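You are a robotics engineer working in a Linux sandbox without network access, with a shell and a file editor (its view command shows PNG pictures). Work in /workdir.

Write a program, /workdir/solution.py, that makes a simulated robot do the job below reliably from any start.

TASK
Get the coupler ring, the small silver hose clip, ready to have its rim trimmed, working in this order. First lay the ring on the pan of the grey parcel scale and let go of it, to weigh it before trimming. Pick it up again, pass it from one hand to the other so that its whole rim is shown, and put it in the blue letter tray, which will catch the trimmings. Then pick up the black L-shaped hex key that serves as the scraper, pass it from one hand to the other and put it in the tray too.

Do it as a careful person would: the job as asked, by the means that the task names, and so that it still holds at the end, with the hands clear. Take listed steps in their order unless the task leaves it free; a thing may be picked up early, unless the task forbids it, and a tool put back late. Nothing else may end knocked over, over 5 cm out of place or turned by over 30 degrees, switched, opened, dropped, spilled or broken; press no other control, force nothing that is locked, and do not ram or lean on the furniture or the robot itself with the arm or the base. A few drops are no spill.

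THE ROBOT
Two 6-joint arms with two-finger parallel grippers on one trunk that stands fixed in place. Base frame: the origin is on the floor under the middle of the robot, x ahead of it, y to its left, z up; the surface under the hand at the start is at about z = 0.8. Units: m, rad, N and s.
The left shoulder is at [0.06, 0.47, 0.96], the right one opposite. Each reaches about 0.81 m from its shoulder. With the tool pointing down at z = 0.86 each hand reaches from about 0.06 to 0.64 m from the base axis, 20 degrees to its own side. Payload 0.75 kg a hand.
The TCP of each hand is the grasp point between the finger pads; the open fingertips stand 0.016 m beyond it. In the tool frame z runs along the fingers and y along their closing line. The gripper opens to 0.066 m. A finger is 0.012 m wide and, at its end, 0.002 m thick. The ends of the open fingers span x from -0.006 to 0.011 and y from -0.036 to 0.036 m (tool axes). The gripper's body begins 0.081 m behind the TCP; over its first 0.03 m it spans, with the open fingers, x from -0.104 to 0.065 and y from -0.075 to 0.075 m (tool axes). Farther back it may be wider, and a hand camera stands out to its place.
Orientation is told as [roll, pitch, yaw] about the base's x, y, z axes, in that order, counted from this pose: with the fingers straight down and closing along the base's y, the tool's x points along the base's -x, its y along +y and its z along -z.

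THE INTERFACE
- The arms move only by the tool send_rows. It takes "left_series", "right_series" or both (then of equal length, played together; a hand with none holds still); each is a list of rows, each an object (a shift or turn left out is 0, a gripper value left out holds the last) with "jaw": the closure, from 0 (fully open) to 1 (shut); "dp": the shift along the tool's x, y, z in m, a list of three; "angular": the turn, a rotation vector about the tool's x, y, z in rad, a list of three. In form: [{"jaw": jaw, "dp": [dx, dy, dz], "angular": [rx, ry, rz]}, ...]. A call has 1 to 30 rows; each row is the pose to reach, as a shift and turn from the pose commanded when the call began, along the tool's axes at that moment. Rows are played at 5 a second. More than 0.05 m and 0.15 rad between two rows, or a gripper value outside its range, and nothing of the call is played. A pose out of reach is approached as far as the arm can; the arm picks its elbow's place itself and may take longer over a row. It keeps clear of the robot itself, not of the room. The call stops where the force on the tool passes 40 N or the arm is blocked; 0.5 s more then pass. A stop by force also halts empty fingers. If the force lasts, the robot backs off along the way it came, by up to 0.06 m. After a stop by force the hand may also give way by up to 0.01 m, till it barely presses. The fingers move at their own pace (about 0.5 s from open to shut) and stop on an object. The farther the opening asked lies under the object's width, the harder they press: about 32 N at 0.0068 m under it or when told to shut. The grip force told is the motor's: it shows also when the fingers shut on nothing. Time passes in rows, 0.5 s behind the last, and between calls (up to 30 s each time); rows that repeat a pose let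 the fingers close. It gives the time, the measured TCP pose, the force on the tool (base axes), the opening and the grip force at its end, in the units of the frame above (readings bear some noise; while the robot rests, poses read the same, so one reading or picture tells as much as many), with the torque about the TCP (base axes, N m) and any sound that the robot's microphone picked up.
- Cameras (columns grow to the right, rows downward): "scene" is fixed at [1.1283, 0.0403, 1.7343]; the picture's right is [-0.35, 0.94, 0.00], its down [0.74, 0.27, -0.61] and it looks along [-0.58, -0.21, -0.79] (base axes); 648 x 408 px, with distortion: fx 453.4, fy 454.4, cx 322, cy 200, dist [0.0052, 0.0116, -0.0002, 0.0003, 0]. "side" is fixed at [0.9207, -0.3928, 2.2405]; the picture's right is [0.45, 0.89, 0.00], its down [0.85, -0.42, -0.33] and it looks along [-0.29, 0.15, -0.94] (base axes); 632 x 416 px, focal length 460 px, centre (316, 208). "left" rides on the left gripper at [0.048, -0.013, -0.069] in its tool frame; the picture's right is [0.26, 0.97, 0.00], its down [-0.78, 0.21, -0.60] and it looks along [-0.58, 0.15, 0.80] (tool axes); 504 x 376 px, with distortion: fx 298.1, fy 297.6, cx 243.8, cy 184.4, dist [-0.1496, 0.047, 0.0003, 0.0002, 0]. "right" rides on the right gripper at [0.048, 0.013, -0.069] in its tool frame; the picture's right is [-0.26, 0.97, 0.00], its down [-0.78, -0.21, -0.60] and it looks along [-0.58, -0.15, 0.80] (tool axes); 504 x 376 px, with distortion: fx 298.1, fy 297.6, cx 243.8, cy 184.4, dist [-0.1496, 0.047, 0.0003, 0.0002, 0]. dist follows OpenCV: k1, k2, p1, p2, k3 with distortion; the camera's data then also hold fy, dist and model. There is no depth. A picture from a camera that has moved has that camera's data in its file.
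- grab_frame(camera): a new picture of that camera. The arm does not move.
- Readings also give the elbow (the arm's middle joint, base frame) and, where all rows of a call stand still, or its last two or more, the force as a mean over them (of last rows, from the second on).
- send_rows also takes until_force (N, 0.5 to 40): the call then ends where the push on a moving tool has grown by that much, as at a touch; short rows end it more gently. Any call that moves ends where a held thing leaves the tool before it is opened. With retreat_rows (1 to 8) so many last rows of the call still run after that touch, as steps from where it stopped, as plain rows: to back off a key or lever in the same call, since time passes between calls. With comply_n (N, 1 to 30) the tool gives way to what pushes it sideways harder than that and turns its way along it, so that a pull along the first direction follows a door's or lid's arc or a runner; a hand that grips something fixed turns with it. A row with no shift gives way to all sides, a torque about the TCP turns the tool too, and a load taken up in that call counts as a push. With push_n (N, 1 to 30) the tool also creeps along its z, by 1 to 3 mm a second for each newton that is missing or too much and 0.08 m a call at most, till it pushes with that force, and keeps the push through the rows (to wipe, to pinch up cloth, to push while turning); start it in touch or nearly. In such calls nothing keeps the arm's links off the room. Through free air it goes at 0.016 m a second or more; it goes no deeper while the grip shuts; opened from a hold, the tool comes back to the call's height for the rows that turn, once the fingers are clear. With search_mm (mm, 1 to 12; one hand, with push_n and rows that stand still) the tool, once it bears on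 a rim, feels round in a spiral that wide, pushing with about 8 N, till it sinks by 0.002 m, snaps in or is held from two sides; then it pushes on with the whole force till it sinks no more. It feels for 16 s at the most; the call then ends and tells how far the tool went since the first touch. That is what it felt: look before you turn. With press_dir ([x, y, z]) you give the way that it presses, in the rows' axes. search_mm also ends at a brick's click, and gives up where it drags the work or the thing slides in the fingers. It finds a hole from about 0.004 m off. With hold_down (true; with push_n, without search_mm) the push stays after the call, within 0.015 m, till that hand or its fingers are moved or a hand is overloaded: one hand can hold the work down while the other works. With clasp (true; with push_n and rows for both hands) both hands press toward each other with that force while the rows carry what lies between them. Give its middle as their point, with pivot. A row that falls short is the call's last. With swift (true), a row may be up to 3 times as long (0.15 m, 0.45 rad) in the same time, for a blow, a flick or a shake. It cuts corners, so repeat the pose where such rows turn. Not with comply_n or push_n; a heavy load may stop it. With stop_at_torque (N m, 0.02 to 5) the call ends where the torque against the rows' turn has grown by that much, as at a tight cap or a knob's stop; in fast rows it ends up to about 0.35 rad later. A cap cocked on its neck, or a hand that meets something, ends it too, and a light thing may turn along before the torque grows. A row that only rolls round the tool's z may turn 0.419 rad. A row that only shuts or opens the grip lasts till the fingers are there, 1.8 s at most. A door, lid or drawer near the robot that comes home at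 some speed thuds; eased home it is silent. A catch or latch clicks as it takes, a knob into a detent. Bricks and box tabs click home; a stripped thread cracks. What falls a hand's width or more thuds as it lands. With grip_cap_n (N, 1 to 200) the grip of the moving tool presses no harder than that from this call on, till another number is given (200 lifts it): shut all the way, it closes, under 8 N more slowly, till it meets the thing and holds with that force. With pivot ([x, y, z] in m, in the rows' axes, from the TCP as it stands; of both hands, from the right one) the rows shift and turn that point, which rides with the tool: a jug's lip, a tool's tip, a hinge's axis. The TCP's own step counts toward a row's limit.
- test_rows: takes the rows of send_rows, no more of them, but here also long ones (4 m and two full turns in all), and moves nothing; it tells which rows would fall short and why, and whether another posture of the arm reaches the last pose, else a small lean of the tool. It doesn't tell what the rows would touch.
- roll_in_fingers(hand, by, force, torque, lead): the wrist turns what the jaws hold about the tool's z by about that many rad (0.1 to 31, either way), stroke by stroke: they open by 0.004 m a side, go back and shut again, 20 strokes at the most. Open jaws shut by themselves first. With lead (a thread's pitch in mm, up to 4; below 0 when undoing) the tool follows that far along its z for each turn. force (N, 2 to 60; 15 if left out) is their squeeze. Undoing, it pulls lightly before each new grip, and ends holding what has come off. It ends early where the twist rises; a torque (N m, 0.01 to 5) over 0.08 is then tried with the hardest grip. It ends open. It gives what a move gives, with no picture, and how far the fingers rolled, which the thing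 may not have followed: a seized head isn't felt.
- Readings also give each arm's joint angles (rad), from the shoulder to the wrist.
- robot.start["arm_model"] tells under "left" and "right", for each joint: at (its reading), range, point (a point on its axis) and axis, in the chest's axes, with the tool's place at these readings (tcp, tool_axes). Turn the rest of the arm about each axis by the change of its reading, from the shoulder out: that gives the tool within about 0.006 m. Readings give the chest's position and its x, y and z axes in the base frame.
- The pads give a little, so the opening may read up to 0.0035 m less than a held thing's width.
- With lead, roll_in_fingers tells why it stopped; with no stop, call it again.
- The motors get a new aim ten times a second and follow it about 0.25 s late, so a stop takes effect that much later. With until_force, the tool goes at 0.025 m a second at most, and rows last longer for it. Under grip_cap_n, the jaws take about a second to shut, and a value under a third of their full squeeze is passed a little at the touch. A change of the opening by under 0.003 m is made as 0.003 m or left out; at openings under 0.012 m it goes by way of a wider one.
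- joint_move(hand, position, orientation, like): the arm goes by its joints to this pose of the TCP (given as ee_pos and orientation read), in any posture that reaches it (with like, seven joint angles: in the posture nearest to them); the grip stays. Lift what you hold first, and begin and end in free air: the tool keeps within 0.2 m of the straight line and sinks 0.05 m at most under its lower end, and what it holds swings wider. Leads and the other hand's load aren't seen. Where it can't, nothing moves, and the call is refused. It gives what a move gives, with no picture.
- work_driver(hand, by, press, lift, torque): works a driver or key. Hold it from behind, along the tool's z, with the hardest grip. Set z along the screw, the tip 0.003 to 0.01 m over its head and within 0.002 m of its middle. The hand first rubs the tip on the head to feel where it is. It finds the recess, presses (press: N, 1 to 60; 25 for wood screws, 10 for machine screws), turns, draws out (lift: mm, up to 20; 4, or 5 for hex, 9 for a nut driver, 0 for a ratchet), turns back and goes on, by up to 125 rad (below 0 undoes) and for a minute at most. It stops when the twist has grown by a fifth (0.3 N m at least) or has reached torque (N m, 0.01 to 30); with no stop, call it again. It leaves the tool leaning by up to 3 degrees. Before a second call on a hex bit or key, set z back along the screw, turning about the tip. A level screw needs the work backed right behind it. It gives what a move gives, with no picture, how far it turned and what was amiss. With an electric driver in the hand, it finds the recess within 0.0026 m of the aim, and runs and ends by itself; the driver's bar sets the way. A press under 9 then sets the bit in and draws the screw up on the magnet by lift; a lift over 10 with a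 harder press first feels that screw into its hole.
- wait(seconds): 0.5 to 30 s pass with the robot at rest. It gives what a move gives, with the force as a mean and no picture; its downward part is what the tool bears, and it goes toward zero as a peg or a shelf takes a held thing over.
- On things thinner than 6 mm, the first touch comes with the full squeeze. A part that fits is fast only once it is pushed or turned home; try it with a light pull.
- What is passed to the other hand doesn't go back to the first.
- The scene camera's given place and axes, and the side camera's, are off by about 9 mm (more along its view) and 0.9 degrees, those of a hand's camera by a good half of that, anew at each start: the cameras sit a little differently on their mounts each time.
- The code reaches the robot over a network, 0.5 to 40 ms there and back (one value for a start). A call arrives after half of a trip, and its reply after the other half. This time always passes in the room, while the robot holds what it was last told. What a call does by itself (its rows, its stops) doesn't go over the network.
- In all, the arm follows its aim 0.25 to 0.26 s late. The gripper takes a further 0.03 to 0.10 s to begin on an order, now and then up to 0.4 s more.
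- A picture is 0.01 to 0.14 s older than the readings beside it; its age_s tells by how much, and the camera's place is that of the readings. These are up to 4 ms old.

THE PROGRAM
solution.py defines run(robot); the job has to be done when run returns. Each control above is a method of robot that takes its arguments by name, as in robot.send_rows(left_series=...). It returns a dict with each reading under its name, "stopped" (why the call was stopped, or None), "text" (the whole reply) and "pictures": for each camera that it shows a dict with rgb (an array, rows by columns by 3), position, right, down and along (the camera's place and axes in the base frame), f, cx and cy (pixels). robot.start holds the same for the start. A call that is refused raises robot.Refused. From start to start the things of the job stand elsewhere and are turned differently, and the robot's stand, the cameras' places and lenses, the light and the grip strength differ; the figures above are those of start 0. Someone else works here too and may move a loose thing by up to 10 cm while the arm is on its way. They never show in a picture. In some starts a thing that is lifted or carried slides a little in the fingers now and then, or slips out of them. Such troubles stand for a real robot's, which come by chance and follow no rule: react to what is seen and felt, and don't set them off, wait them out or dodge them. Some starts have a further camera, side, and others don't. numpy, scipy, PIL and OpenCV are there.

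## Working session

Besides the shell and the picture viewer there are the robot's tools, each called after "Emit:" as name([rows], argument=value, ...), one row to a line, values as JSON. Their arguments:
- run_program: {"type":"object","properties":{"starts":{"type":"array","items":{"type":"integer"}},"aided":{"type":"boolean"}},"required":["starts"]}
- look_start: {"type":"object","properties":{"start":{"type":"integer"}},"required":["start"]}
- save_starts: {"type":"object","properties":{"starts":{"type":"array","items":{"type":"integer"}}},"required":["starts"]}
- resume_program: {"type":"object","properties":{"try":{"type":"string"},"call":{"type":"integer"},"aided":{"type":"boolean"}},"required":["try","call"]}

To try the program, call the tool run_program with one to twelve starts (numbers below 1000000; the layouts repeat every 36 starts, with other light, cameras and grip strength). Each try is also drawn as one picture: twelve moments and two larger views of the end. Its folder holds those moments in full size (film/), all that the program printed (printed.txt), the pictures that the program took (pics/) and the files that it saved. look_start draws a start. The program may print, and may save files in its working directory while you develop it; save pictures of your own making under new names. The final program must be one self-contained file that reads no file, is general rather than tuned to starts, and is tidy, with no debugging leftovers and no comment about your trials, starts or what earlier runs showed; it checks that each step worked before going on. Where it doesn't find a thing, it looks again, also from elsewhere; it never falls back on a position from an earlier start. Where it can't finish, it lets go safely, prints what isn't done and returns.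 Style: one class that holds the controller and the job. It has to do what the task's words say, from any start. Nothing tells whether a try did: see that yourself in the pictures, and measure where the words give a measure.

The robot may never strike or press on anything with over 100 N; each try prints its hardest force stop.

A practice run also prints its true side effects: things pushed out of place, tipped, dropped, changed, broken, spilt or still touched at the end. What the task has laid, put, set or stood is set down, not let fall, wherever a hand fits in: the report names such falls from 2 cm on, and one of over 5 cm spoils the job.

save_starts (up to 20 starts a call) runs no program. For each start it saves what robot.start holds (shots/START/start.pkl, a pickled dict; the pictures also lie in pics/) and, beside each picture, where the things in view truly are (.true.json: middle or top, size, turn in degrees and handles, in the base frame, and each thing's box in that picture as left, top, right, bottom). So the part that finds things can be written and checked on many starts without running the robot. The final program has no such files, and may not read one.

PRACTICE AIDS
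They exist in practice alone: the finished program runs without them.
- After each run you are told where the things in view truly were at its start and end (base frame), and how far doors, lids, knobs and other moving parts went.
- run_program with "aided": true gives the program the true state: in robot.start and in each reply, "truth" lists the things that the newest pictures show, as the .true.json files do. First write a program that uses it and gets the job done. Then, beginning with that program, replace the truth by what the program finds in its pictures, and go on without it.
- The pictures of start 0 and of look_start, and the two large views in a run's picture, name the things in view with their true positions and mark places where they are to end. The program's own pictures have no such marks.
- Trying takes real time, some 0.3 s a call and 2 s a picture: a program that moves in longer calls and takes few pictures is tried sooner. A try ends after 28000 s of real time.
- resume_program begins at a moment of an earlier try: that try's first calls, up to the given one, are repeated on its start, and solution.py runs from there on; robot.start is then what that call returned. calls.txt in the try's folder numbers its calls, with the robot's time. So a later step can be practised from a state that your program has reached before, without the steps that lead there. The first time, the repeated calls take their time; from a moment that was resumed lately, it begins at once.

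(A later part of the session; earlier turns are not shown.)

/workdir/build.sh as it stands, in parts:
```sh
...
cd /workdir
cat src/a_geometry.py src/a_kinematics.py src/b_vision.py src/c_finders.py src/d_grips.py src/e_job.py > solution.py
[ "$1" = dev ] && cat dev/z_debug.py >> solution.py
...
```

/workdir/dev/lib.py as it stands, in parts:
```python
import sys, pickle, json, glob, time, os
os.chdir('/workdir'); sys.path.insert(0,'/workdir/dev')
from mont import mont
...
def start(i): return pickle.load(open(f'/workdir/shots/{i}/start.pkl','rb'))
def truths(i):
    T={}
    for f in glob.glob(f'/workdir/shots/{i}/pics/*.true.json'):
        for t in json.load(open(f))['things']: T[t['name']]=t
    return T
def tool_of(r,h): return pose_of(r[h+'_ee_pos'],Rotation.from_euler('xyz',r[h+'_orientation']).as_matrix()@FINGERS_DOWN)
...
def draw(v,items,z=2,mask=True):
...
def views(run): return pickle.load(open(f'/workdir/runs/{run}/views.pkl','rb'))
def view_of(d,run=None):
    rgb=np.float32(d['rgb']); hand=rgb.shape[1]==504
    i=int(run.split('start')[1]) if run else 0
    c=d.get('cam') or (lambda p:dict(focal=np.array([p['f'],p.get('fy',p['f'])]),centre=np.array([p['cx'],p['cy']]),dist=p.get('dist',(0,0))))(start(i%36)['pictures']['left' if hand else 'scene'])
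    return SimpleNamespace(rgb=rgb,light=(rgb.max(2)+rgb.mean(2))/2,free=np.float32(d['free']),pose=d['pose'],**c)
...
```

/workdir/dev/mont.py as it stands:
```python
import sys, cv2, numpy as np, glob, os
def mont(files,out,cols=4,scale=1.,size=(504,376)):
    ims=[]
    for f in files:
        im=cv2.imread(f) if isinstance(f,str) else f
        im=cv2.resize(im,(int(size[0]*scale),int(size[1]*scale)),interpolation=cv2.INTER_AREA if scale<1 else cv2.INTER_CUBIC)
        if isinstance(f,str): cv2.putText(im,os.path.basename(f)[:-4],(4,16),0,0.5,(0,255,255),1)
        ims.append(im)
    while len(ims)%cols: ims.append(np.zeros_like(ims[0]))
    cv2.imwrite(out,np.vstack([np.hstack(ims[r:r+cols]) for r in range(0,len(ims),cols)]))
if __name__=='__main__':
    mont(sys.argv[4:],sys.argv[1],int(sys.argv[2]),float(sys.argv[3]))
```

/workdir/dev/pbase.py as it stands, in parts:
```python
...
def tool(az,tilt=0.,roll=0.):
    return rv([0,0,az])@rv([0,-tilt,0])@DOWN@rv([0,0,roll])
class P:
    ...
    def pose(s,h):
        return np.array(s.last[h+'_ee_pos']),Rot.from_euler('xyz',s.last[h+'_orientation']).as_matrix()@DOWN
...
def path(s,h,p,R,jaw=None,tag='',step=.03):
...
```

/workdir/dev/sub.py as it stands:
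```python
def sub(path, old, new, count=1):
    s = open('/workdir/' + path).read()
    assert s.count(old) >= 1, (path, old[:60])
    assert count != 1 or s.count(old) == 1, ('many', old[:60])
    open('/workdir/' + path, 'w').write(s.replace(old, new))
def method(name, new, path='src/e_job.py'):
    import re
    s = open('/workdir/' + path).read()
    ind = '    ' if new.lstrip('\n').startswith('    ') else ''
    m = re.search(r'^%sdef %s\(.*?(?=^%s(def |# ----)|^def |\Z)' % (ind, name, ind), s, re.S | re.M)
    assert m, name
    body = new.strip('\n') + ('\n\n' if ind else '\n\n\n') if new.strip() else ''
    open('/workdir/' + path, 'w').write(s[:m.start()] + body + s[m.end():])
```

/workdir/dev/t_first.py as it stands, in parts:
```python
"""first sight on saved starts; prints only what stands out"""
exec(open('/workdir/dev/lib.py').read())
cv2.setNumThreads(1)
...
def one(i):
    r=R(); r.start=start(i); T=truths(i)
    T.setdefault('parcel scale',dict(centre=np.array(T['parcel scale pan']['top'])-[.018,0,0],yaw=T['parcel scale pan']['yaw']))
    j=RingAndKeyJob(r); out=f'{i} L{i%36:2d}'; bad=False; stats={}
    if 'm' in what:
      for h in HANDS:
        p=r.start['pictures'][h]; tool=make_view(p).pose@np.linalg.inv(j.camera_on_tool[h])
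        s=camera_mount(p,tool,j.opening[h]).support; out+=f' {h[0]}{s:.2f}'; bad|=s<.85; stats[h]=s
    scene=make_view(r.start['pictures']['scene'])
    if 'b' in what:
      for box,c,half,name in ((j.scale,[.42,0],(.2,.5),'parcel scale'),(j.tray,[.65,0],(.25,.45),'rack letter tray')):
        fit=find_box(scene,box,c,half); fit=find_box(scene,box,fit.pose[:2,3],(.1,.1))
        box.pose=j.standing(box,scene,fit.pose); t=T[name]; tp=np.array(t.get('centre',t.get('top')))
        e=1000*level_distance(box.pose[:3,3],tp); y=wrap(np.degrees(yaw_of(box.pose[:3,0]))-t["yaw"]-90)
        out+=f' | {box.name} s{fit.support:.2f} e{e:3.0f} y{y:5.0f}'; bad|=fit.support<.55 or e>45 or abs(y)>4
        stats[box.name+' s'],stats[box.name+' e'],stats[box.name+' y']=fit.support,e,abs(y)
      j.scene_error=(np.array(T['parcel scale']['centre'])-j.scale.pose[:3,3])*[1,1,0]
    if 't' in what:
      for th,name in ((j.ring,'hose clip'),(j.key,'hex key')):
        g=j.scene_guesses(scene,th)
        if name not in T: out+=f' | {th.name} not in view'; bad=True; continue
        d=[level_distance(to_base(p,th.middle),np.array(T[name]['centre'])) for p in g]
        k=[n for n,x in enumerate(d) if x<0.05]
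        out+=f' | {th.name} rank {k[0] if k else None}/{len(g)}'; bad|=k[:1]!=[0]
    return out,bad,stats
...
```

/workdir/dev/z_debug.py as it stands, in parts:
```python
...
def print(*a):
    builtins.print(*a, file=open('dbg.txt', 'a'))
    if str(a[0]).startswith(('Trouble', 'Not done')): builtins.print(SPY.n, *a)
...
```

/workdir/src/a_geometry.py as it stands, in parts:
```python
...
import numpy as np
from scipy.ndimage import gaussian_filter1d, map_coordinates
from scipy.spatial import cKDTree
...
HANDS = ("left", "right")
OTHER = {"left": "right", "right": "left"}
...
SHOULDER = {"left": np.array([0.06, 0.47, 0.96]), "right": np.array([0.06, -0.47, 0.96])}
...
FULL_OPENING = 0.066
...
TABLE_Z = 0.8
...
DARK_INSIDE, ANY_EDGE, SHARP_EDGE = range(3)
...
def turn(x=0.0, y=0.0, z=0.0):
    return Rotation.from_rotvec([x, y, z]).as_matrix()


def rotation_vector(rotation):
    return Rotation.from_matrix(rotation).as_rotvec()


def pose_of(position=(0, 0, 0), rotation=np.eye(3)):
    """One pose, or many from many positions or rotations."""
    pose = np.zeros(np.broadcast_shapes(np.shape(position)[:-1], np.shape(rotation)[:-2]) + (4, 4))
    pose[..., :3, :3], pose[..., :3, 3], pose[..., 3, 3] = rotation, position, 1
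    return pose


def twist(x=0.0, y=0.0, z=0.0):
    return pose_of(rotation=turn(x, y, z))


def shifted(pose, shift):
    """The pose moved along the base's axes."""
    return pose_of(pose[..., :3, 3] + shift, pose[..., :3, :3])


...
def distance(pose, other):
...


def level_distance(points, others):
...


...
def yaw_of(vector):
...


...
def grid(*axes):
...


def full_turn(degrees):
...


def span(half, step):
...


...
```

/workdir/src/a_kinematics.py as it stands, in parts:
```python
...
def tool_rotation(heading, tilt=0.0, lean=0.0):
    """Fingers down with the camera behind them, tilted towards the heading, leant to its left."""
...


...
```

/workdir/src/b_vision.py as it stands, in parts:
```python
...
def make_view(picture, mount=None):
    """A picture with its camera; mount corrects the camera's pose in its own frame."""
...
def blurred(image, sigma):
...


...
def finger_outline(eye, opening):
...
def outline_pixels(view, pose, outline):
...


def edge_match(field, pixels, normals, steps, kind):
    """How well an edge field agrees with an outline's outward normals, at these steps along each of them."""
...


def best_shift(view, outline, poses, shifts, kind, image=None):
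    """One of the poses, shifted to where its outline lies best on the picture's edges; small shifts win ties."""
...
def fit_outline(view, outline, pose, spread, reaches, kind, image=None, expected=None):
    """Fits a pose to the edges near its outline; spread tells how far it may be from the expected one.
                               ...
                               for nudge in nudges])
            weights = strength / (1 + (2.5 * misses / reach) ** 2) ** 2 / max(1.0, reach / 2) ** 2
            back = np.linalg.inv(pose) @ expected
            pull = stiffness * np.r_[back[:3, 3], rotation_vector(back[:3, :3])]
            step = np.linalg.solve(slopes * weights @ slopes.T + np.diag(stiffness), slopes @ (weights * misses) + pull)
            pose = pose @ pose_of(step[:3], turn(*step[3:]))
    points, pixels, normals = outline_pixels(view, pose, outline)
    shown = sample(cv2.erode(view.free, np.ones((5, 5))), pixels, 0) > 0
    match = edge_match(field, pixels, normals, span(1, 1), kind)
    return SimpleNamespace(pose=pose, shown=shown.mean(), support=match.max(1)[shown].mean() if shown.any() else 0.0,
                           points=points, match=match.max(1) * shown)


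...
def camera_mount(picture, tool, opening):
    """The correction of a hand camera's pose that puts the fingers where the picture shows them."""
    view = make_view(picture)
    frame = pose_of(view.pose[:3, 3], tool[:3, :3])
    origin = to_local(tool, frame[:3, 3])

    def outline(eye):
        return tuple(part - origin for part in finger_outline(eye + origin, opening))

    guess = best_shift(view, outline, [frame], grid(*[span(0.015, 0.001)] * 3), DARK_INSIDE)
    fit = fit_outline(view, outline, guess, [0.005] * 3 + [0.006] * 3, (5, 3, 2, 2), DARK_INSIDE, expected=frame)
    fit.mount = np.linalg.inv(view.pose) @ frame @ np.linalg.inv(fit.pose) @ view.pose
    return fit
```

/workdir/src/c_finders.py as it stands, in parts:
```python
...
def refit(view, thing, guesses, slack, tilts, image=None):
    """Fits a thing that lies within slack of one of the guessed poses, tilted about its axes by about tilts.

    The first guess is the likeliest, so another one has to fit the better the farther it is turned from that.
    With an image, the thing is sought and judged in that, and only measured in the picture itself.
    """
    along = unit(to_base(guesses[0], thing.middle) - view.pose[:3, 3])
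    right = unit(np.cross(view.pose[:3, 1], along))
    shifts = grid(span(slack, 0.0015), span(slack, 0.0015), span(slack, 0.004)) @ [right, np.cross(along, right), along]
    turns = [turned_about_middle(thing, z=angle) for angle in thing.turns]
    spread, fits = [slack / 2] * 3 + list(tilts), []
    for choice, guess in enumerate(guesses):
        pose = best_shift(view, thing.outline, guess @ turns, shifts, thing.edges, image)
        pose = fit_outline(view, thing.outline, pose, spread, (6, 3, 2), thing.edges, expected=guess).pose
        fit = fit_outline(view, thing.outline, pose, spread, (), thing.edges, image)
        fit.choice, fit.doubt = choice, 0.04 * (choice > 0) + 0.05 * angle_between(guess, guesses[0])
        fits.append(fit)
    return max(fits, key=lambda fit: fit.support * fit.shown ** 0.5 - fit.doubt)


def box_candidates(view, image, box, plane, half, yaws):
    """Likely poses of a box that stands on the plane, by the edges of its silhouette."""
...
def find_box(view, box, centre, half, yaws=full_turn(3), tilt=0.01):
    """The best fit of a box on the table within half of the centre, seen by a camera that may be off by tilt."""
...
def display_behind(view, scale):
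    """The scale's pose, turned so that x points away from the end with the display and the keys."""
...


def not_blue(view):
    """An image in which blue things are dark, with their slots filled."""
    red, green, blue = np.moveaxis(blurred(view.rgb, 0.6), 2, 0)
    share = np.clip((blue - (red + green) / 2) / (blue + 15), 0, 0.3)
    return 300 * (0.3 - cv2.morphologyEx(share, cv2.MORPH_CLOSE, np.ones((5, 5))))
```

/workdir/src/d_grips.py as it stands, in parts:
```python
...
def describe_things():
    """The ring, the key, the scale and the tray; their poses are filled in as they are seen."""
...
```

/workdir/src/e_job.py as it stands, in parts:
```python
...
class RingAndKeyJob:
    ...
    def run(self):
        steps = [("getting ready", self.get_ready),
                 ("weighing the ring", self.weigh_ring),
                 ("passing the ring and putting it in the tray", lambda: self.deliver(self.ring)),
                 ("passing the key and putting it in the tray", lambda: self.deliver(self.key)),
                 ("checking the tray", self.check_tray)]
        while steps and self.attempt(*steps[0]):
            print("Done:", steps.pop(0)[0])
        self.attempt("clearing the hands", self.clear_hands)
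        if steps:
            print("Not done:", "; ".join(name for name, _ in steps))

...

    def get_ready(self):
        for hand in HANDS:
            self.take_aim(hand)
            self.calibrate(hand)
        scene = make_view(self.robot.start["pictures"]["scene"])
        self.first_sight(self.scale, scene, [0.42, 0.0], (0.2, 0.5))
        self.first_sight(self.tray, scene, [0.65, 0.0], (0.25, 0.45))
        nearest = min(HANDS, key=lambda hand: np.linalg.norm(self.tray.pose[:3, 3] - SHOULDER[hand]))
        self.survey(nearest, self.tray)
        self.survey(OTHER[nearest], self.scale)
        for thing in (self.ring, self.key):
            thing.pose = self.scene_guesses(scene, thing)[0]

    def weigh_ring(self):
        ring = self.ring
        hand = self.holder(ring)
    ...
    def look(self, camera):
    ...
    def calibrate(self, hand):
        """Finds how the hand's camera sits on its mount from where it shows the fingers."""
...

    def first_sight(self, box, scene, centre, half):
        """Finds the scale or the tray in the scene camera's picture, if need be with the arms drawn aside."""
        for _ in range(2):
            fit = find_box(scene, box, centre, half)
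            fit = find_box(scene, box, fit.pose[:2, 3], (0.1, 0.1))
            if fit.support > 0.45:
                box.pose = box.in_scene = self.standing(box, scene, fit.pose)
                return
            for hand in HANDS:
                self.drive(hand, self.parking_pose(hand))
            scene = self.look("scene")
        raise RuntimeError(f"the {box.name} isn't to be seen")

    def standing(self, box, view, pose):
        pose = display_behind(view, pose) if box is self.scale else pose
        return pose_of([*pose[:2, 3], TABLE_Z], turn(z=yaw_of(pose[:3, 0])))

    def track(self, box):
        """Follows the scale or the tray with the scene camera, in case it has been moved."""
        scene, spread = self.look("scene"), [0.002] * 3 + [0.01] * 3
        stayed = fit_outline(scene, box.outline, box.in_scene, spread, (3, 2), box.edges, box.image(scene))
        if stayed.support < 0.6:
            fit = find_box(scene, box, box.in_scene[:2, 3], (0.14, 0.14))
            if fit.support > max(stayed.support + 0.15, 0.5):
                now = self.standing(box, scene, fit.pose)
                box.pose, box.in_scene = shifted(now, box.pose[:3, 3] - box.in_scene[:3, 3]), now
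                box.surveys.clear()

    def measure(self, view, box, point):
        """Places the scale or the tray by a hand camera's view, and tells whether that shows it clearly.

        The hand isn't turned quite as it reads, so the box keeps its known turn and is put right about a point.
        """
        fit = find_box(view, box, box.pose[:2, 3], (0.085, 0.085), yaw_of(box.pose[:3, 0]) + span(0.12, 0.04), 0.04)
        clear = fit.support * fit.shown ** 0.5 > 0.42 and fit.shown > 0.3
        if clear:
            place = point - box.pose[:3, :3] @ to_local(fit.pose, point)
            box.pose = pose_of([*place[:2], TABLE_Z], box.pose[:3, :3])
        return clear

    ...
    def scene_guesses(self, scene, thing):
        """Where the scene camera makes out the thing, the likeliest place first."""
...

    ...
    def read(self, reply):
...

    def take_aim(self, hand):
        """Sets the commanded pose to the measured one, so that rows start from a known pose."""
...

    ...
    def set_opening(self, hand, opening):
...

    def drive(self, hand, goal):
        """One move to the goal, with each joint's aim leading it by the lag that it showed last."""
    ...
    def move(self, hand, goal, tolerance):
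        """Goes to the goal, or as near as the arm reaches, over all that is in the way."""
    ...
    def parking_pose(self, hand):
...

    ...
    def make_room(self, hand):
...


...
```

```bash
cd /workdir && cat > /tmp/edit2.py <<'EOF'
import sys; sys.path.insert(0,'/workdir/dev')
from sub import sub, method
method('not_blue','''
def not_blue(view):
    """An image in which blue things are dark, with their slots and patches of glare filled."""
    red, green, blue = np.moveaxis(blurred(view.rgb, 0.6), 2, 0)
    share = np.clip((blue - (red + green) / 2) / (blue + 15), 0, 0.3)
    share = cv2.morphologyEx(share, cv2.MORPH_CLOSE, np.ones((5, 5)))
    return np.where(binary_erosion(binary_fill_holes(share > 0.15), iterations=2), 0, 300 * (0.3 - share))
''','src/c_finders.py')
sub('src/a_geometry.py','from scipy.ndimage import gaussian_filter1d','from scipy.ndimage import binary_erosion, binary_fill_holes, gaussian_filter1d')
EOF
cp -r src /tmp/src_bak_018; python3 /tmp/edit2.py; cat > dev/t_quarter.py <<'EOF'
exec(open('/workdir/dev/lib.py').read())
cv2.setNumThreads(1)
from multiprocessing import Pool
ring,key,scale,tray=describe_things()
def one(run):
    run=run.split('/')[1]; T=truths(int(run.split('start')[1])%36)
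    t=T['rack letter tray']; P=pose_of(t['top'][:2]+[.8],turn(z=np.radians(t['yaw']+90)))
    d=[d for d in views(run) if d['kind']=='box' and d['what']=='tray' and d['rgb'].shape[1]==504][0]
    v=view_of(d,run); out=run; s=[]
    for q in full_turn(90):
        f=find_box(v,tray,P[:2,3],(.085,.085),yaw_of(P[:3,0])+q+span(.12,.04),.04)
        out+=' | %.2f %.2f e%3.0f'%(f.support,f.shown,1e3*level_distance(f.pose[:3,3],P[:3,3])); s.append(f.support*f.shown**.5)
    return out+'  margin %.2f'%(s[0]-max(s[1:]))
with Pool(2) as p: print('\n'.join(p.map(one,sorted(glob.glob('runs/01[5-8]*')),1)))
EOF
export OMP_NUM_THREADS=1 OPENBLAS_NUM_THREADS=1; time python3 dev/t_quarter.py
```

```text
015_start13 | 0.90 0.79 e 10 | 0.55 0.74 e 40 | 0.67 0.69 e 70 | 0.73 0.78 e 52  margin 0.16
015_start16 | 0.92 0.75 e  1 | 0.71 0.71 e 65 | 0.65 0.74 e  1 | 0.72 0.66 e 46  margin 0.20
015_start18 | 0.92 0.69 e 12 | 0.64 0.70 e 66 | 0.67 0.68 e 12 | 0.55 0.65 e 70  margin 0.22
015_start19 | 0.90 0.59 e 23 | 0.47 0.71 e 53 | 0.73 0.56 e 26 | 0.67 0.75 e 84  margin 0.12
015_start20 | 0.93 0.62 e 18 | 0.54 0.53 e 79 | 0.79 0.72 e 61 | 0.67 0.79 e 80  margin 0.07
015_start21 | 0.93 0.68 e  3 | 0.61 0.64 e 61 | 0.64 0.68 e  4 | 0.49 0.75 e 64  margin 0.24
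015_start22 | 0.90 0.59 e  8 | 0.38 0.88 e 74 | 0.70 0.55 e 25 | 0.65 0.71 e 52  margin 0.14
015_start23 | 0.89 0.66 e 18 | 0.49 0.74 e 77 | 0.61 0.66 e 17 | 0.55 0.72 e 98  margin 0.23
015_start24 | 0.85 0.74 e 23 | 0.62 0.64 e 79 | 0.75 0.53 e 88 | 0.61 0.65 e 79  margin 0.19
015_start25 | 0.92 0.59 e 10 | 0.62 0.82 e 63 | 0.90 0.56 e  6 | 0.50 0.55 e 76  margin 0.03
016_start26 | 0.90 0.57 e  3 | 0.66 0.78 e 65 | 0.80 0.59 e 28 | 0.56 0.53 e 79  margin 0.07
016_start27 | 0.93 0.60 e 10 | 0.63 0.85 e 58 | 0.84 0.60 e 10 | 0.35 0.85 e 60  margin 0.07
016_start28 | 0.84 0.60 e 12 | 0.49 0.62 e 54 | 0.62 0.66 e 16 | 0.65 0.66 e 72  margin 0.13
016_start29 | 0.90 0.72 e 13 | 0.73 0.59 e 47 | 0.63 0.72 e 12 | 0.78 0.60 e 73  margin 0.16
016_start30 | 0.94 0.61 e 15 | 0.37 0.90 e 88 | 0.74 0.65 e 58 | 0.63 0.89 e 83  margin 0.14
016_start31 | 0.93 0.72 e  8 | 0.70 0.66 e 62 | 0.65 0.72 e  7 | 0.68 0.64 e 43  margin 0.22
016_start32 | 0.92 0.74 e 33 | 0.48 0.80 e104 | 0.64 0.75 e 31 | 0.55 0.64 e 64  margin 0.24
016_start33 | 0.92 0.68 e 17 | 0.55 0.74 e 66 | 0.68 0.68 e 17 | 0.75 0.62 e 75  margin 0.17
016_start34 | 0.91 0.65 e  7 | 0.58 0.68 e 69 | 0.63 0.66 e  8 | 0.59 0.61 e 54  margin 0.22
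016_start35 | 0.91 0.86 e 14 | 0.79 0.72 e 51 | 0.68 0.86 e  9 | 0.80 0.70 e 64  margin 0.17
017_start37 | 0.75 0.61 e 19 | 0.50 0.84 e 55 | 0.59 0.64 e 45 | 0.49 0.62 e 55  margin 0.11
017_start38 | 0.91 0.79 e  3 | 0.64 0.96 e 74 | 0.61 0.88 e101 | 0.56 0.72 e 73  margin 0.18
017_start39 | 0.90 0.55 e 13 | 0.41 0.80 e 46 | 0.77 0.55 e 21 | 0.65 0.80 e 67  margin 0.08
017_start43 | 0.90 0.82 e  6 | 0.68 0.61 e 75 | 0.65 0.82 e  7 | 0.62 0.66 e 63  margin 0.22
017_start44 | 0.91 0.65 e  5 | 0.42 0.85 e 66 | 0.88 0.54 e 66 | 0.62 0.89 e 72  margin 0.09
017_start45 | 0.84 0.68 e 24 | 0.60 0.81 e 39 | 0.77 0.65 e 35 | 0.50 0.68 e 67  margin 0.07
017_start49 | 0.93 0.79 e 12 | 0.55 0.71 e 43 | 0.69 0.68 e 58 | 0.76 0.74 e 57  margin 0.18
017_start50 | 0.93 0.74 e  3 | 0.63 0.64 e 64 | 0.63 0.74 e  4 | 0.64 0.65 e 45  margin 0.26
017_start56 | 0.89 0.59 e 22 | 0.58 0.57 e 95 | 0.73 0.65 e 60 | 0.66 0.85 e 77  margin 0.08
017_start59 | 0.93 0.65 e 19 | 0.59 0.61 e 94 | 0.66 0.65 e 19 | 0.62 0.68 e 64  margin 0.22
017_start60 | 0.84 0.76 e 25 | 0.60 0.68 e 81 | 0.59 0.78 e 35 | 0.60 0.68 e 81  margin 0.21
017_start61 | 0.81 0.60 e  3 | 0.60 0.84 e 63 | 0.83 0.55 e  9 | 0.48 0.53 e 80  margin 0.01
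018_start101 | 0.91 0.74 e 15 | 0.77 0.65 e 42 | 0.75 0.74 e 14 | 0.72 0.75 e 69  margin 0.13
018_start43 | 0.90 0.82 e  6 | 0.68 0.61 e 76 | 0.65 0.81 e  7 | 0.63 0.66 e 63  margin 0.23
018_start49 | 0.93 0.79 e 11 | 0.54 0.71 e 43 | 0.70 0.68 e 60 | 0.75 0.74 e 56  margin 0.18
018_start59 | 0.93 0.65 e 17 | 0.59 0.61 e 96 | 0.66 0.65 e 17 | 0.63 0.68 e 64  margin 0.21
018_start60 | 0.83 0.76 e 25 | 0.60 0.68 e 81 | 0.59 0.78 e 35 | 0.60 0.68 e 81  margin 0.21
018_start79 | 0.92 0.80 e  3 | 0.68 0.64 e 78 | 0.65 0.79 e  3 | 0.66 0.68 e 69  margin 0.25
018_start85 | 0.87 0.75 e 11 | 0.47 0.70 e 77 | 0.59 0.71 e  8 | 0.64 0.72 e 52  margin 0.21
018_start86 | 0.93 0.74 e  2 | 0.62 0.66 e 62 | 0.62 0.72 e  2 | 0.61 0.60 e 39  margin 0.27
018_start92 | 0.95 0.56 e 17 | 0.57 0.54 e 83 | 0.80 0.69 e 59 | 0.66 0.82 e 44  margin 0.05
018_start95 | 0.94 0.69 e 14 | 0.57 0.72 e 83 | 0.65 0.69 e 14 | 0.59 0.80 e 95  margin 0.24
018_start96 | 0.89 0.79 e 24 | 0.66 0.61 e 82 | 0.62 0.79 e 24 | 0.66 0.61 e 82  margin 0.25
018_start97 | 0.92 0.55 e 13 | 0.62 0.80 e 40 | 0.84 0.51 e 10 | 0.54 0.56 e 83  margin 0.08
real	0m21.413s
user	0m36.843s
sys	0m3.919s
```

```bash
cd /workdir && cat > dev/t_quarter2.py <<'EOF'
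exec(open('/workdir/dev/lib.py').read())
cv2.setNumThreads(1)
from multiprocessing import Pool
ring,key,scale,tray=describe_things()
def wrap(a): return (a+180)%360-180
def one(i):
    t=truths(i)['rack letter tray']; v=make_view(start(i)['pictures']['scene'])
    rough=find_box(v,tray,[.65,0],(.25,.45)).pose; res=[]
    for q in full_turn(90):
        f=find_box(v,tray,rough[:2,3],(.1,.1),yaw_of(rough[:3,0])+q+span(.15,.05))
        y=wrap(np.degrees(yaw_of(f.pose[:3,0]))-t['yaw']-90)
        res.append((abs(y),y,f.support,f.shown,1e3*level_distance(f.pose[:3,3],np.array(t['top']))))
    res.sort(); s=[r[2]*r[3]**.5 for r in res]; m=s[0]-max(s[1:])
    return m,res[0],f'{i} L{i%36:2d}'+''.join(' | y%4.0f %.2f %.2f e%3.0f'%r[1:] for r in res)+'  margin %.2f'%m
ids=[int(a) for a in sys.argv[1:]] or sorted(map(int,os.listdir('shots')))
with Pool(2) as p: R=p.map(one,ids,1)
for m,r,o in R:
    if m<.06 or r[0]>3 or r[4]>42 or r[2]<.6: print(o)
EOF
export OMP_NUM_THREADS=1 OPENBLAS_NUM_THREADS=1; time python3 dev/t_quarter2.py
```

```text
11 L11 | y  -1 0.55 1.00 e 21 | y  89 0.41 1.00 e 29 | y -91 0.42 1.00 e 50 | y 179 0.53 1.00 e 46  margin 0.02
16 L16 | y   1 0.57 1.00 e 33 | y -89 0.43 1.00 e 85 | y  90 0.42 1.00 e104 | y-180 0.51 1.00 e 30  margin 0.06
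24 L24 | y   1 0.91 0.66 e 18 | y -90 0.51 0.86 e 34 | y  90 0.54 0.80 e 47 | y-179 0.88 0.70 e 32  margin 0.00
25 L25 | y   0 0.64 1.00 e 25 | y -89 0.41 1.00 e 81 | y  91 0.41 1.00 e 90 | y-180 0.64 1.00 e 25  margin 0.00
35 L35 | y   0 0.79 1.00 e  8 | y  90 0.43 1.00 e 58 | y -90 0.46 1.00 e 62 | y 180 0.76 1.00 e  3  margin 0.03
204 L24 | y   0 0.63 1.00 e 14 | y -90 0.43 1.00 e 80 | y  90 0.44 1.00 e 52 | y 180 0.60 1.00 e 44  margin 0.03
205 L25 | y  -0 0.61 1.00 e  3 | y  90 0.58 0.75 e 65 | y -90 0.45 1.00 e 55 | y 180 0.60 1.00 e  6  margin 0.02
217 L 1 | y   1 0.67 1.00 e 14 | y  89 0.41 1.00 e 54 | y -91 0.41 1.00 e 54 | y 180 0.62 1.00 e 24  margin 0.05
218 L 2 | y  -0 0.72 1.00 e 30 | y  89 0.42 1.00 e 46 | y -91 0.43 1.00 e 46 | y 180 0.72 1.00 e 30  margin -0.01
222 L 6 | y  -4 0.62 1.00 e 11 | y  89 0.42 1.00 e 68 | y -91 0.42 1.00 e 30 | y 175 0.52 1.00 e 25  margin 0.11
226 L10 | y   0 0.64 1.00 e 29 | y -90 0.50 1.00 e 70 | y  90 0.48 1.00 e 70 | y-180 0.59 1.00 e 23  margin 0.06
245 L29 | y  -4 0.71 1.00 e 21 | y  89 0.46 1.00 e 44 | y -91 0.47 1.00 e 73 | y 178 0.63 1.00 e 46  margin 0.08
248 L32 | y   1 0.79 1.00 e  9 | y -89 0.41 1.00 e 51 | y  91 0.41 1.00 e 66 | y-179 0.75 1.00 e 19  margin 0.04
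252 L 0 | y   2 0.52 1.00 e 24 | y  90 0.40 1.00 e 44 | y -90 0.41 1.00 e 40 | y-178 0.50 1.00 e 25  margin 0.01
255 L 3 | y   1 0.57 0.84 e  5 | y -89 0.60 0.69 e 67 | y  91 0.51 0.81 e 51 | y-179 0.44 0.93 e 55  margin 0.02
256 L 4 | y   2 0.51 1.00 e 10 | y  90 0.60 0.68 e 67 | y -90 0.61 0.75 e 47 | y 180 0.49 1.00 e  7  margin -0.01
257 L 5 | y  -3 0.53 1.00 e 41 | y  89 0.42 1.00 e 33 | y -91 0.43 0.91 e 94 | y 179 0.49 1.00 e 29  margin 0.04
259 L 7 | y  -1 0.50 1.00 e 16 | y  89 0.43 1.00 e 41 | y -91 0.42 1.00 e 42 | y 177 0.48 1.00 e 38  margin 0.02
262 L10 | y   0 0.69 0.94 e 13 | y -90 0.46 1.00 e 33 | y  90 0.47 0.97 e 56 | y-180 0.65 1.00 e 28  margin 0.02
270 L18 | y  -2 0.60 1.00 e 11 | y  89 0.44 1.00 e 79 | y -91 0.45 1.00 e 66 | y 180 0.56 1.00 e 69  margin 0.03
276 L24 | y  -2 0.59 1.00 e 11 | y  89 0.44 1.00 e 56 | y -91 0.43 1.00 e 65 | y 177 0.60 1.00 e 57  margin -0.01
281 L29 | y   0 0.65 1.00 e 11 | y -90 0.46 1.00 e 64 | y  90 0.45 1.00 e 64 | y-180 0.64 1.00 e 73  margin 0.01
283 L31 | y  -4 0.49 1.00 e 12 | y  89 0.42 1.00 e 56 | y -91 0.41 1.00 e 82 | y 176 0.50 1.00 e 40  margin -0.01
289 L 1 | y  -0 0.89 1.00 e 12 | y  89 0.55 0.75 e 75 | y -91 0.42 1.00 e 59 | y 179 0.86 1.00 e 24  margin 0.03
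294 L 6 | y  -1 0.51 1.00 e  8 | y  89 0.38 1.00 e 50 | y -91 0.39 1.00 e 29 | y 179 0.43 1.00 e 26  margin 0.07
298 L10 | y   0 0.65 1.00 e  4 | y -89 0.43 1.00 e 56 | y  91 0.42 1.00 e 64 | y-179 0.62 1.00 e 68  margin 0.03
318 L30 | y   0 0.64 0.79 e 19 | y -90 0.59 0.69 e 68 | y  90 0.53 0.78 e 41 | y 179 0.61 0.86 e 35  margin 0.00
321 L33 | y  -1 0.62 1.00 e  3 | y  89 0.47 1.00 e 53 | y -91 0.46 1.00 e 67 | y 179 0.59 1.00 e  3  margin 0.03
331 L 7 | y   0 0.88 0.85 e 15 | y -89 0.63 0.65 e 56 | y  91 0.58 0.72 e 30 | y-179 0.84 0.81 e  2  margin 0.05
333 L 9 | y   1 0.75 1.00 e 10 | y -89 0.41 1.00 e 68 | y  91 0.42 1.00 e 56 | y-179 0.71 1.00 e 10  margin 0.04
337 L13 | y  -1 0.52 1.00 e 33 | y  89 0.37 1.00 e 50 | y -91 0.40 1.00 e 28 | y 179 0.40 1.00 e 37  margin 0.12
353 L29 | y  -0 0.58 1.00 e 20 | y  90 0.43 1.00 e 61 | y -91 0.43 1.00 e 51 | y-179 0.63 1.00 e 41  margin -0.05
355 L31 | y  -1 0.92 0.60 e 18 | y  90 0.65 0.66 e 45 | y -90 0.70 0.60 e 67 | y 179 0.80 0.68 e 27  margin 0.05
356 L32 | y   1 0.51 1.00 e  8 | y -89 0.44 1.00 e 58 | y  91 0.46 1.00 e 59 | y-179 0.58 1.00 e 29  margin -0.07
359 L35 | y  -0 0.76 0.99 e 16 | y  90 0.59 0.71 e 59 | y -90 0.49 0.88 e 54 | y 180 0.73 1.00 e 19  margin 0.02
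real	3m32.094s
user	6m39.334s
sys	0m6.868s
```

```bash
cd /workdir && cat > /tmp/var.py <<'EOF'
def find_box(view, box, centre, half, yaws=full_turn(3), tilt=0.01):
    image = box.image(view)
    spread, reaches = [0.03, 0.03, 0.02, 0.016, 0.016, 0.1], (12, 6, 3, 2)
    poses = box_candidates(view, image, box, pose_of([*centre[:2], TABLE_Z]), np.add(half, 0.22), yaws)
    return max((fit_outline(view, box.outline, pose, spread, reaches, box.edges, image) for pose in poses),
               key=lambda fit: fit.support * fit.shown ** 0.5)
EOF
sed "s#^cv2.setNumThreads(1)#cv2.setNumThreads(1); exec(open('/tmp/var.py').read())#" dev/t_quarter2.py > /tmp/tq.py; export OMP_NUM_THREADS=1 OPENBLAS_NUM_THREADS=1; time python3 /tmp/tq.py 11 16 24 25 35 204 205 217 218 222 226 245 248 252 255 256 257 259 262 270 276 281 283 289 294 298 318 321 331 333 337 353 355 356 359 203 306 243
```

```text
24 L24 | y   0 0.93 0.66 e 15 | y -90 0.50 0.86 e 36 | y  90 0.53 0.81 e 49 | y-180 0.90 0.70 e 40  margin 0.01
35 L35 | y   0 0.91 1.00 e 13 | y  90 0.43 1.00 e 58 | y -90 0.66 1.00 e 75 | y-180 0.86 1.00 e 18  margin 0.05
204 L24 | y   0 0.63 1.00 e 11 | y -90 0.43 1.00 e 76 | y  90 0.67 1.00 e 87 | y-180 0.61 1.00 e 53  margin -0.04
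262 L10 | y   0 0.72 0.94 e  9 | y -90 0.47 1.00 e 31 | y  90 0.47 0.97 e 58 | y-180 0.66 1.00 e 35  margin 0.04
276 L24 | y  -1 0.62 1.00 e 32 | y  89 0.44 1.00 e 64 | y -91 0.43 1.00 e 66 | y 179 0.62 1.00 e 71  margin 0.00
289 L 1 | y  -0 0.90 1.00 e 12 | y  89 0.55 0.75 e 75 | y -91 0.42 1.00 e 58 | y 179 0.88 1.00 e 25  margin 0.02
294 L 6 | y  -1 0.51 1.00 e 13 | y  89 0.38 1.00 e 47 | y -91 0.39 1.00 e 30 | y 179 0.44 1.00 e 24  margin 0.07
321 L33 | y  -1 0.77 1.00 e 13 | y  89 0.72 1.00 e 82 | y -91 0.46 1.00 e 68 | y 179 0.65 1.00 e  9  margin 0.05
337 L13 | y  -2 0.53 1.00 e 24 | y  89 0.38 1.00 e 51 | y -91 0.40 1.00 e 28 | y 178 0.40 1.00 e 36  margin 0.12
355 L31 | y  -0 0.93 0.61 e 14 | y  90 0.65 0.66 e 46 | y -90 0.70 0.60 e 67 | y 180 0.81 0.69 e 30  margin 0.06
real	0m45.369s
user	1m25.343s
sys	0m1.354s
```

```bash
cd /workdir && cat > /tmp/edit3.py <<'EOF'
import sys; sys.path.insert(0,'/workdir/dev')
from sub import sub, method
method('find_box','''
def find_box(view, box, about, half, swing, tilt=0.016):
    """The best fit of a box on the table within half and swing of a pose, by a camera that may be off by tilt."""
    image, plane = box.image(view), pose_of([*about[:2, 3], TABLE_Z])
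    spread, reaches = [0.03, 0.03, 0.016, tilt, tilt, 0.1], (12, 6, 3, 2) if tilt < 0.02 else (20, 10, 5, 3, 2)
    yaws = yaw_of(about[:3, 0]) + span(swing, 0.045)
    poses = box_candidates(view, image, box, plane, np.add(half, [0.22, 0.22]), yaws)
    return max((fit_outline(view, box.outline, pose, spread, reaches, box.edges, image) for pose in poses),
               key=lambda fit: fit.clearness)


def on_table(pose):
    return pose_of([*pose[:2, 3], TABLE_Z], turn(z=yaw_of(pose[:3, 0])))
''','src/c_finders.py')
sub('src/c_finders.py','key=lambda fit: fit.support * fit.shown ** 0.5 - fit.doubt','key=lambda fit: fit.clearness - fit.doubt')
sub('src/b_vision.py','''    match = edge_match(field, pixels, normals, span(1, 1), kind)
    return SimpleNamespace(pose=pose, shown=shown.mean(), support=match.max(1)[shown].mean() if shown.any() else 0.0,
                           points=points, match=match.max(1) * shown)
''','''    match = edge_match(field, pixels, normals, span(1, 1), kind).max(1) * shown
    support = match.sum() / max(shown.sum(), 1)
    return SimpleNamespace(pose=pose, shown=shown.mean(), support=support, clearness=support * shown.mean() ** 0.5,
                           points=points, match=match)
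''')
method('get_ready','''
    def get_ready(self):
        for hand in HANDS:
            self.take_aim(hand)
            self.calibrate(hand)
        scene = make_view(self.robot.start["pictures"]["scene"])
        self.first_sight(self.scale, scene, [0.42, 0.0], (0.2, 0.5))
        fits = self.first_sight(self.tray, scene, [0.65, 0.0], (0.25, 0.45))
        nearest = min(HANDS, key=lambda hand: distance(self.tray.pose, pose_of(SHOULDER[hand])))
        self.settle_turn(nearest, self.tray, fits)
        self.survey(nearest, self.tray)
        self.survey(OTHER[nearest], self.scale)
        for thing in (self.ring, self.key):
            thing.pose = self.scene_guesses(scene, thing)[0]
''')
method('first_sight','''
    def first_sight(self, box, scene, centre, half):
        """Finds the scale or the tray with the scene camera, and gives its best fit in each quarter turn."""
        for _ in range(2):
            rough = find_box(scene, box, pose_of([*centre, TABLE_Z]), half, np.pi).pose
            fits = [find_box(scene, box, rough @ twist(z=quarter), 0.1, 0.15) for quarter in full_turn(90)]
            best = max(fits, key=lambda fit: fit.clearness)
            if best.support > 0.45:
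                box.in_scene = display_behind(scene, best.pose) if box is self.scale else best.pose
                box.pose = on_table(box.in_scene)
                return fits
            for hand in HANDS:
                self.drive(hand, self.parking_pose(hand))
            scene = self.look("scene")
        raise RuntimeError(f"the {box.name} isn't to be seen")
''')
method('standing','''
    def settle_turn(self, hand, box, fits):
        """Of the scene camera's fits, takes the one that a hand's camera bears out too, as a part may be hidden."""
        view = self.look_over(hand, box, 0.0)
        best = max(fits, key=lambda fit: fit.clearness + find_box(view, box, fit.pose, 0.085, 0.12, 0.04).clearness)
        box.in_scene, box.pose = best.pose, on_table(best.pose)
''')
method('track','''
    def track(self, box):
        """Follows the scale or the tray with the scene camera, in case it has been moved."""
        scene, spread = self.look("scene"), [0.002] * 3 + [0.01] * 3
        stayed = fit_outline(scene, box.outline, box.in_scene, spread, (3, 2), box.edges, box.image(scene))
        if stayed.support < 0.6:
            fit = find_box(scene, box, box.in_scene, 0.14, 0.6)
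            if fit.support > max(stayed.support + 0.15, 0.55):
                box.pose, box.in_scene = on_table(shifted(fit.pose, (box.pose - box.in_scene)[:3, 3])), fit.pose
                box.surveys.clear()
''')
sub('src/e_job.py','''        fit = find_box(view, box, box.pose[:2, 3], (0.085, 0.085), yaw_of(box.pose[:3, 0]) + span(0.12, 0.04), 0.04)
        clear = fit.support * fit.shown ** 0.5 > 0.42 and fit.shown > 0.3
''','''        fit = find_box(view, box, box.pose, 0.085, 0.12, 0.04)
        clear = fit.clearness > 0.42 and fit.shown > 0.3
''')
method('survey','''
    def look_over(self, hand, box, turned):
        """A hand's view of the whole of a box, from the side of that hand's shoulder or turned from it."""
        self.make_room(hand)
        self.set_opening(hand, FULL_OPENING)
        heading = yaw_of(box.pose[:3, 3] - SHOULDER[hand]) + turned
        outlook = box.pose[:3, 3] + turn(z=heading) @ [-0.55 * box.size[0], 0, 0.22]
        self.move(hand, pose_of(outlook, tool_rotation(heading)), 0.02)
        return self.look(hand)

    def survey(self, hand, box):
        """Measures the place of the scale or the tray with the camera of the hand that is to work there."""
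        if hand in box.surveys:
            return
        for turned in (0.0, 0.5, -0.5):
            view = self.look_over(hand, box, turned)
            if self.measure(view, box, self.tool[hand][:3, 3]):
                box.surveys[hand], self.scene_error = box.pose, (box.pose - on_table(box.in_scene))[:3, 3]
                return
            self.track(box)
        raise RuntimeError(f"the {hand} hand's camera doesn't find the {box.name}")
''')
sub('dev/t_first.py','''        fit=find_box(scene,box,c,half); fit=find_box(scene,box,fit.pose[:2,3],(.1,.1))
        box.pose=j.standing(box,scene,fit.pose); t=T[name]''','''        fit=max(j.first_sight(box,scene,c,half),key=lambda f:f.clearness); t=T[name]''')
EOF
python3 /tmp/edit3.py; export OMP_NUM_THREADS=1 OPENBLAS_NUM_THREADS=1; time python3 dev/t_first.py b
```

```text
1 L 1 | scale s0.80 e 58 y    1 | tray s0.92 e 20 y    0
12 L12 | scale s0.83 e 66 y   -1 | tray s0.89 e 38 y   -1
13 L13 | scale s0.84 e 48 y    0 | tray s0.94 e 34 y   -0
16 L16 | scale s0.75 e 68 y   -0 | tray s0.95 e 20 y    1
204 L24 | scale s0.77 e 19 y   -0 | tray s0.67 e 82 y   91
205 L25 | scale s0.60 e 54 y   -1 | tray s0.80 e  9 y   -0
207 L27 | scale s0.63 e 54 y    0 | tray s0.93 e 34 y   -1
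235 L19 | scale s0.86 e 20 y   -1 | tray s0.88 e 10 y -180
243 L27 | scale s0.78 e 51 y    0 | tray s0.91 e 38 y   -0
253 L 1 | scale s0.83 e 48 y    0 | tray s0.92 e 14 y    1
294 L 6 | scale s0.78 e  1 y   -1 | tray s0.51 e 13 y   -1
337 L13 | scale s0.80 e 62 y   -1 | tray s0.53 e 25 y   -2
scale s [0.5633 0.6422 0.7692 0.8568 0.8894]
scale e [ 0.7602  4.7422 18.953  44.3261 67.6015]
scale y [0.0005 0.0525 0.5929 1.7399 3.3656]
tray s [0.5101 0.7254 0.9088 0.9438 0.9497]
tray e [ 2.9073  5.7676 14.9649 34.5468 82.1782]
tray y [  0.006    0.0448   0.3927   1.3442 179.755 ]
real	8m9.969s
user	15m0.831s
sys	0m47.316s
```

```bash
cd /workdir && cat > dev/t_mount.py <<'EOF'
exec(open('/workdir/dev/lib.py').read())
fs=[]
for i,h in ((239,'right'),(246,'right'),(353,'left')):
    r=start(i); p=r['pictures'][h]; tool=tool_of(r,h); op=r[h+'_gripper_width']
    fit=camera_mount(p,tool,op); v=make_view(p,fit.mount); v0=make_view(p)
    print(i,op,fit.support,fit.mount[:3,3],np.degrees(rotation_vector(fit.mount[:3,:3])))
    ol=lambda eye:finger_outline(eye,op)
    im=draw(v,[(tool,ol,(0,0,255))],1)
    for q in outline_pixels(v0,tool,ol)[1]: cv2.circle(im,tuple(np.int32(q)),1,(0,255,0),-1)
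    f=f'/tmp/m_{i}.png'; cv2.imwrite(f,im); fs.append(f)
os.system('python3 dev/mont.py v/a.png 3 1 '+' '.join(fs))
M=[]
for i in range(200,360):
  for h in HANDS:
    r=start(i); fit=camera_mount(r['pictures'][h],tool_of(r,h),r[h+'_gripper_width'])
    if fit.support>.85: M.append(np.r_[fit.mount[:3,3]*1e3,np.degrees(rotation_vector(fit.mount[:3,:3]))])
M=np.array(M); print(M.mean(0),M.std(0),np.abs(M).max(0))
EOF
python3 dev/t_mount.py
```

```text
239 0.0659 0.6290949595360043 [ 0.0005 -0.0049  0.003 ] [0.0796 0.0131 0.0524]
246 0.0661 0.4051521718944829 [-0.0051 -0.0033  0.0042] [ 0.0359 -0.0409 -0.0176]
353 0.0659 0.7372462081668661 [ 0.0004 -0.0014 -0.0117] [-0.0208  0.047   0.1001]
[ 0.2082 -0.6762  0.1871  0.0033  0.008   0.0152] [3.0187 3.1363 6.177  0.0593 0.0574 0.2489] [ 8.5991  8.7782 19.2757  0.1905  0.1735  0.6242]
```

View /workdir/v/a.png

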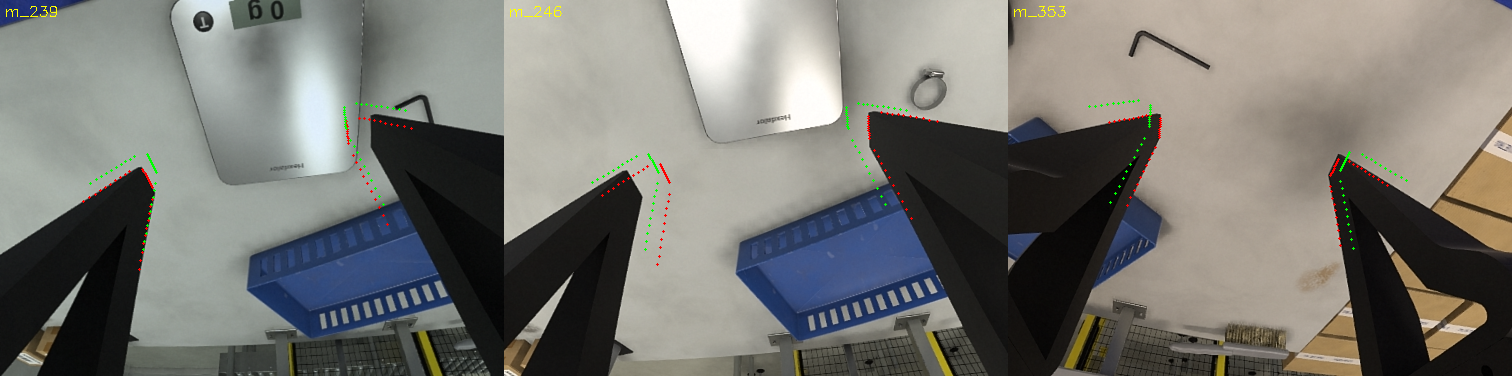

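```bash
cd /workdir && cat > /tmp/edit4.py <<'EOF'
import sys; sys.path.insert(0,'/workdir/dev')
from sub import sub, method
sub('src/b_vision.py','''    guess = best_shift(view, outline, [frame], grid(*[span(0.015, 0.001)] * 3), DARK_INSIDE)
    fit = fit_outline(view, outline, guess, [0.005] * 3 + [0.006] * 3, (5, 3, 2, 2), DARK_INSIDE, expected=frame)
''','''    shifts = grid(span(0.015, 0.001), span(0.015, 0.001), span(0.034, 0.002)) @ view.pose[:3, :3].T
    guess = best_shift(view, outline, [frame], shifts, DARK_INSIDE)
    fit = fit_outline(view, outline, guess, [0.006] * 6, (8, 5, 3, 2, 2), DARK_INSIDE, expected=frame)
''')
EOF
python3 /tmp/edit4.py; export OMP_NUM_THREADS=1 OPENBLAS_NUM_THREADS=1; python3 dev/t_mount.py; python3 dev/t_first.py m
```

```text
239 0.0659 0.9230917653456362 [-0.0027 -0.0059  0.0122] [ 0.0432  0.006  -0.393 ]
246 0.0661 0.9218155002314083 [ 0.0002 -0.0067  0.0171] [ 0.0725 -0.0043  0.1168]
353 0.0659 0.9002582926540015 [ 0.0006 -0.0007 -0.0129] [-0.0851  0.0089  0.6654]
[ 0.1929 -0.721   0.2031  0.0025  0.0075  0.0166] [3.023  3.1645 6.285  0.0566 0.0534 0.2518] [ 8.6309  8.807  19.298   0.1766  0.1519  0.6654]
23 L23 l0.93 r0.75
311 L23 l0.90 r0.75
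left [0.8812 0.9013 0.9295 0.9492 0.9592]
right [0.7529 0.9074 0.9308 0.9492 0.9545]
```

```bash
cd /workdir && sed -e "s/((239,'right'),(246,'right'),(353,'left'))/((23,'right'),(311,'right'))/" -e '/^M=\[\]/,$d' dev/t_mount.py > /tmp/tm.py; python3 /tmp/tm.py
```

```text
23 0.0659 0.7529439941879358 [-0.0036 -0.0006  0.0071] [ 0.0112 -0.0532  0.3731]
311 0.066 0.7544663117784594 [0.0036 0.0024 0.0088] [-0.0429  0.0598  0.1752]
```

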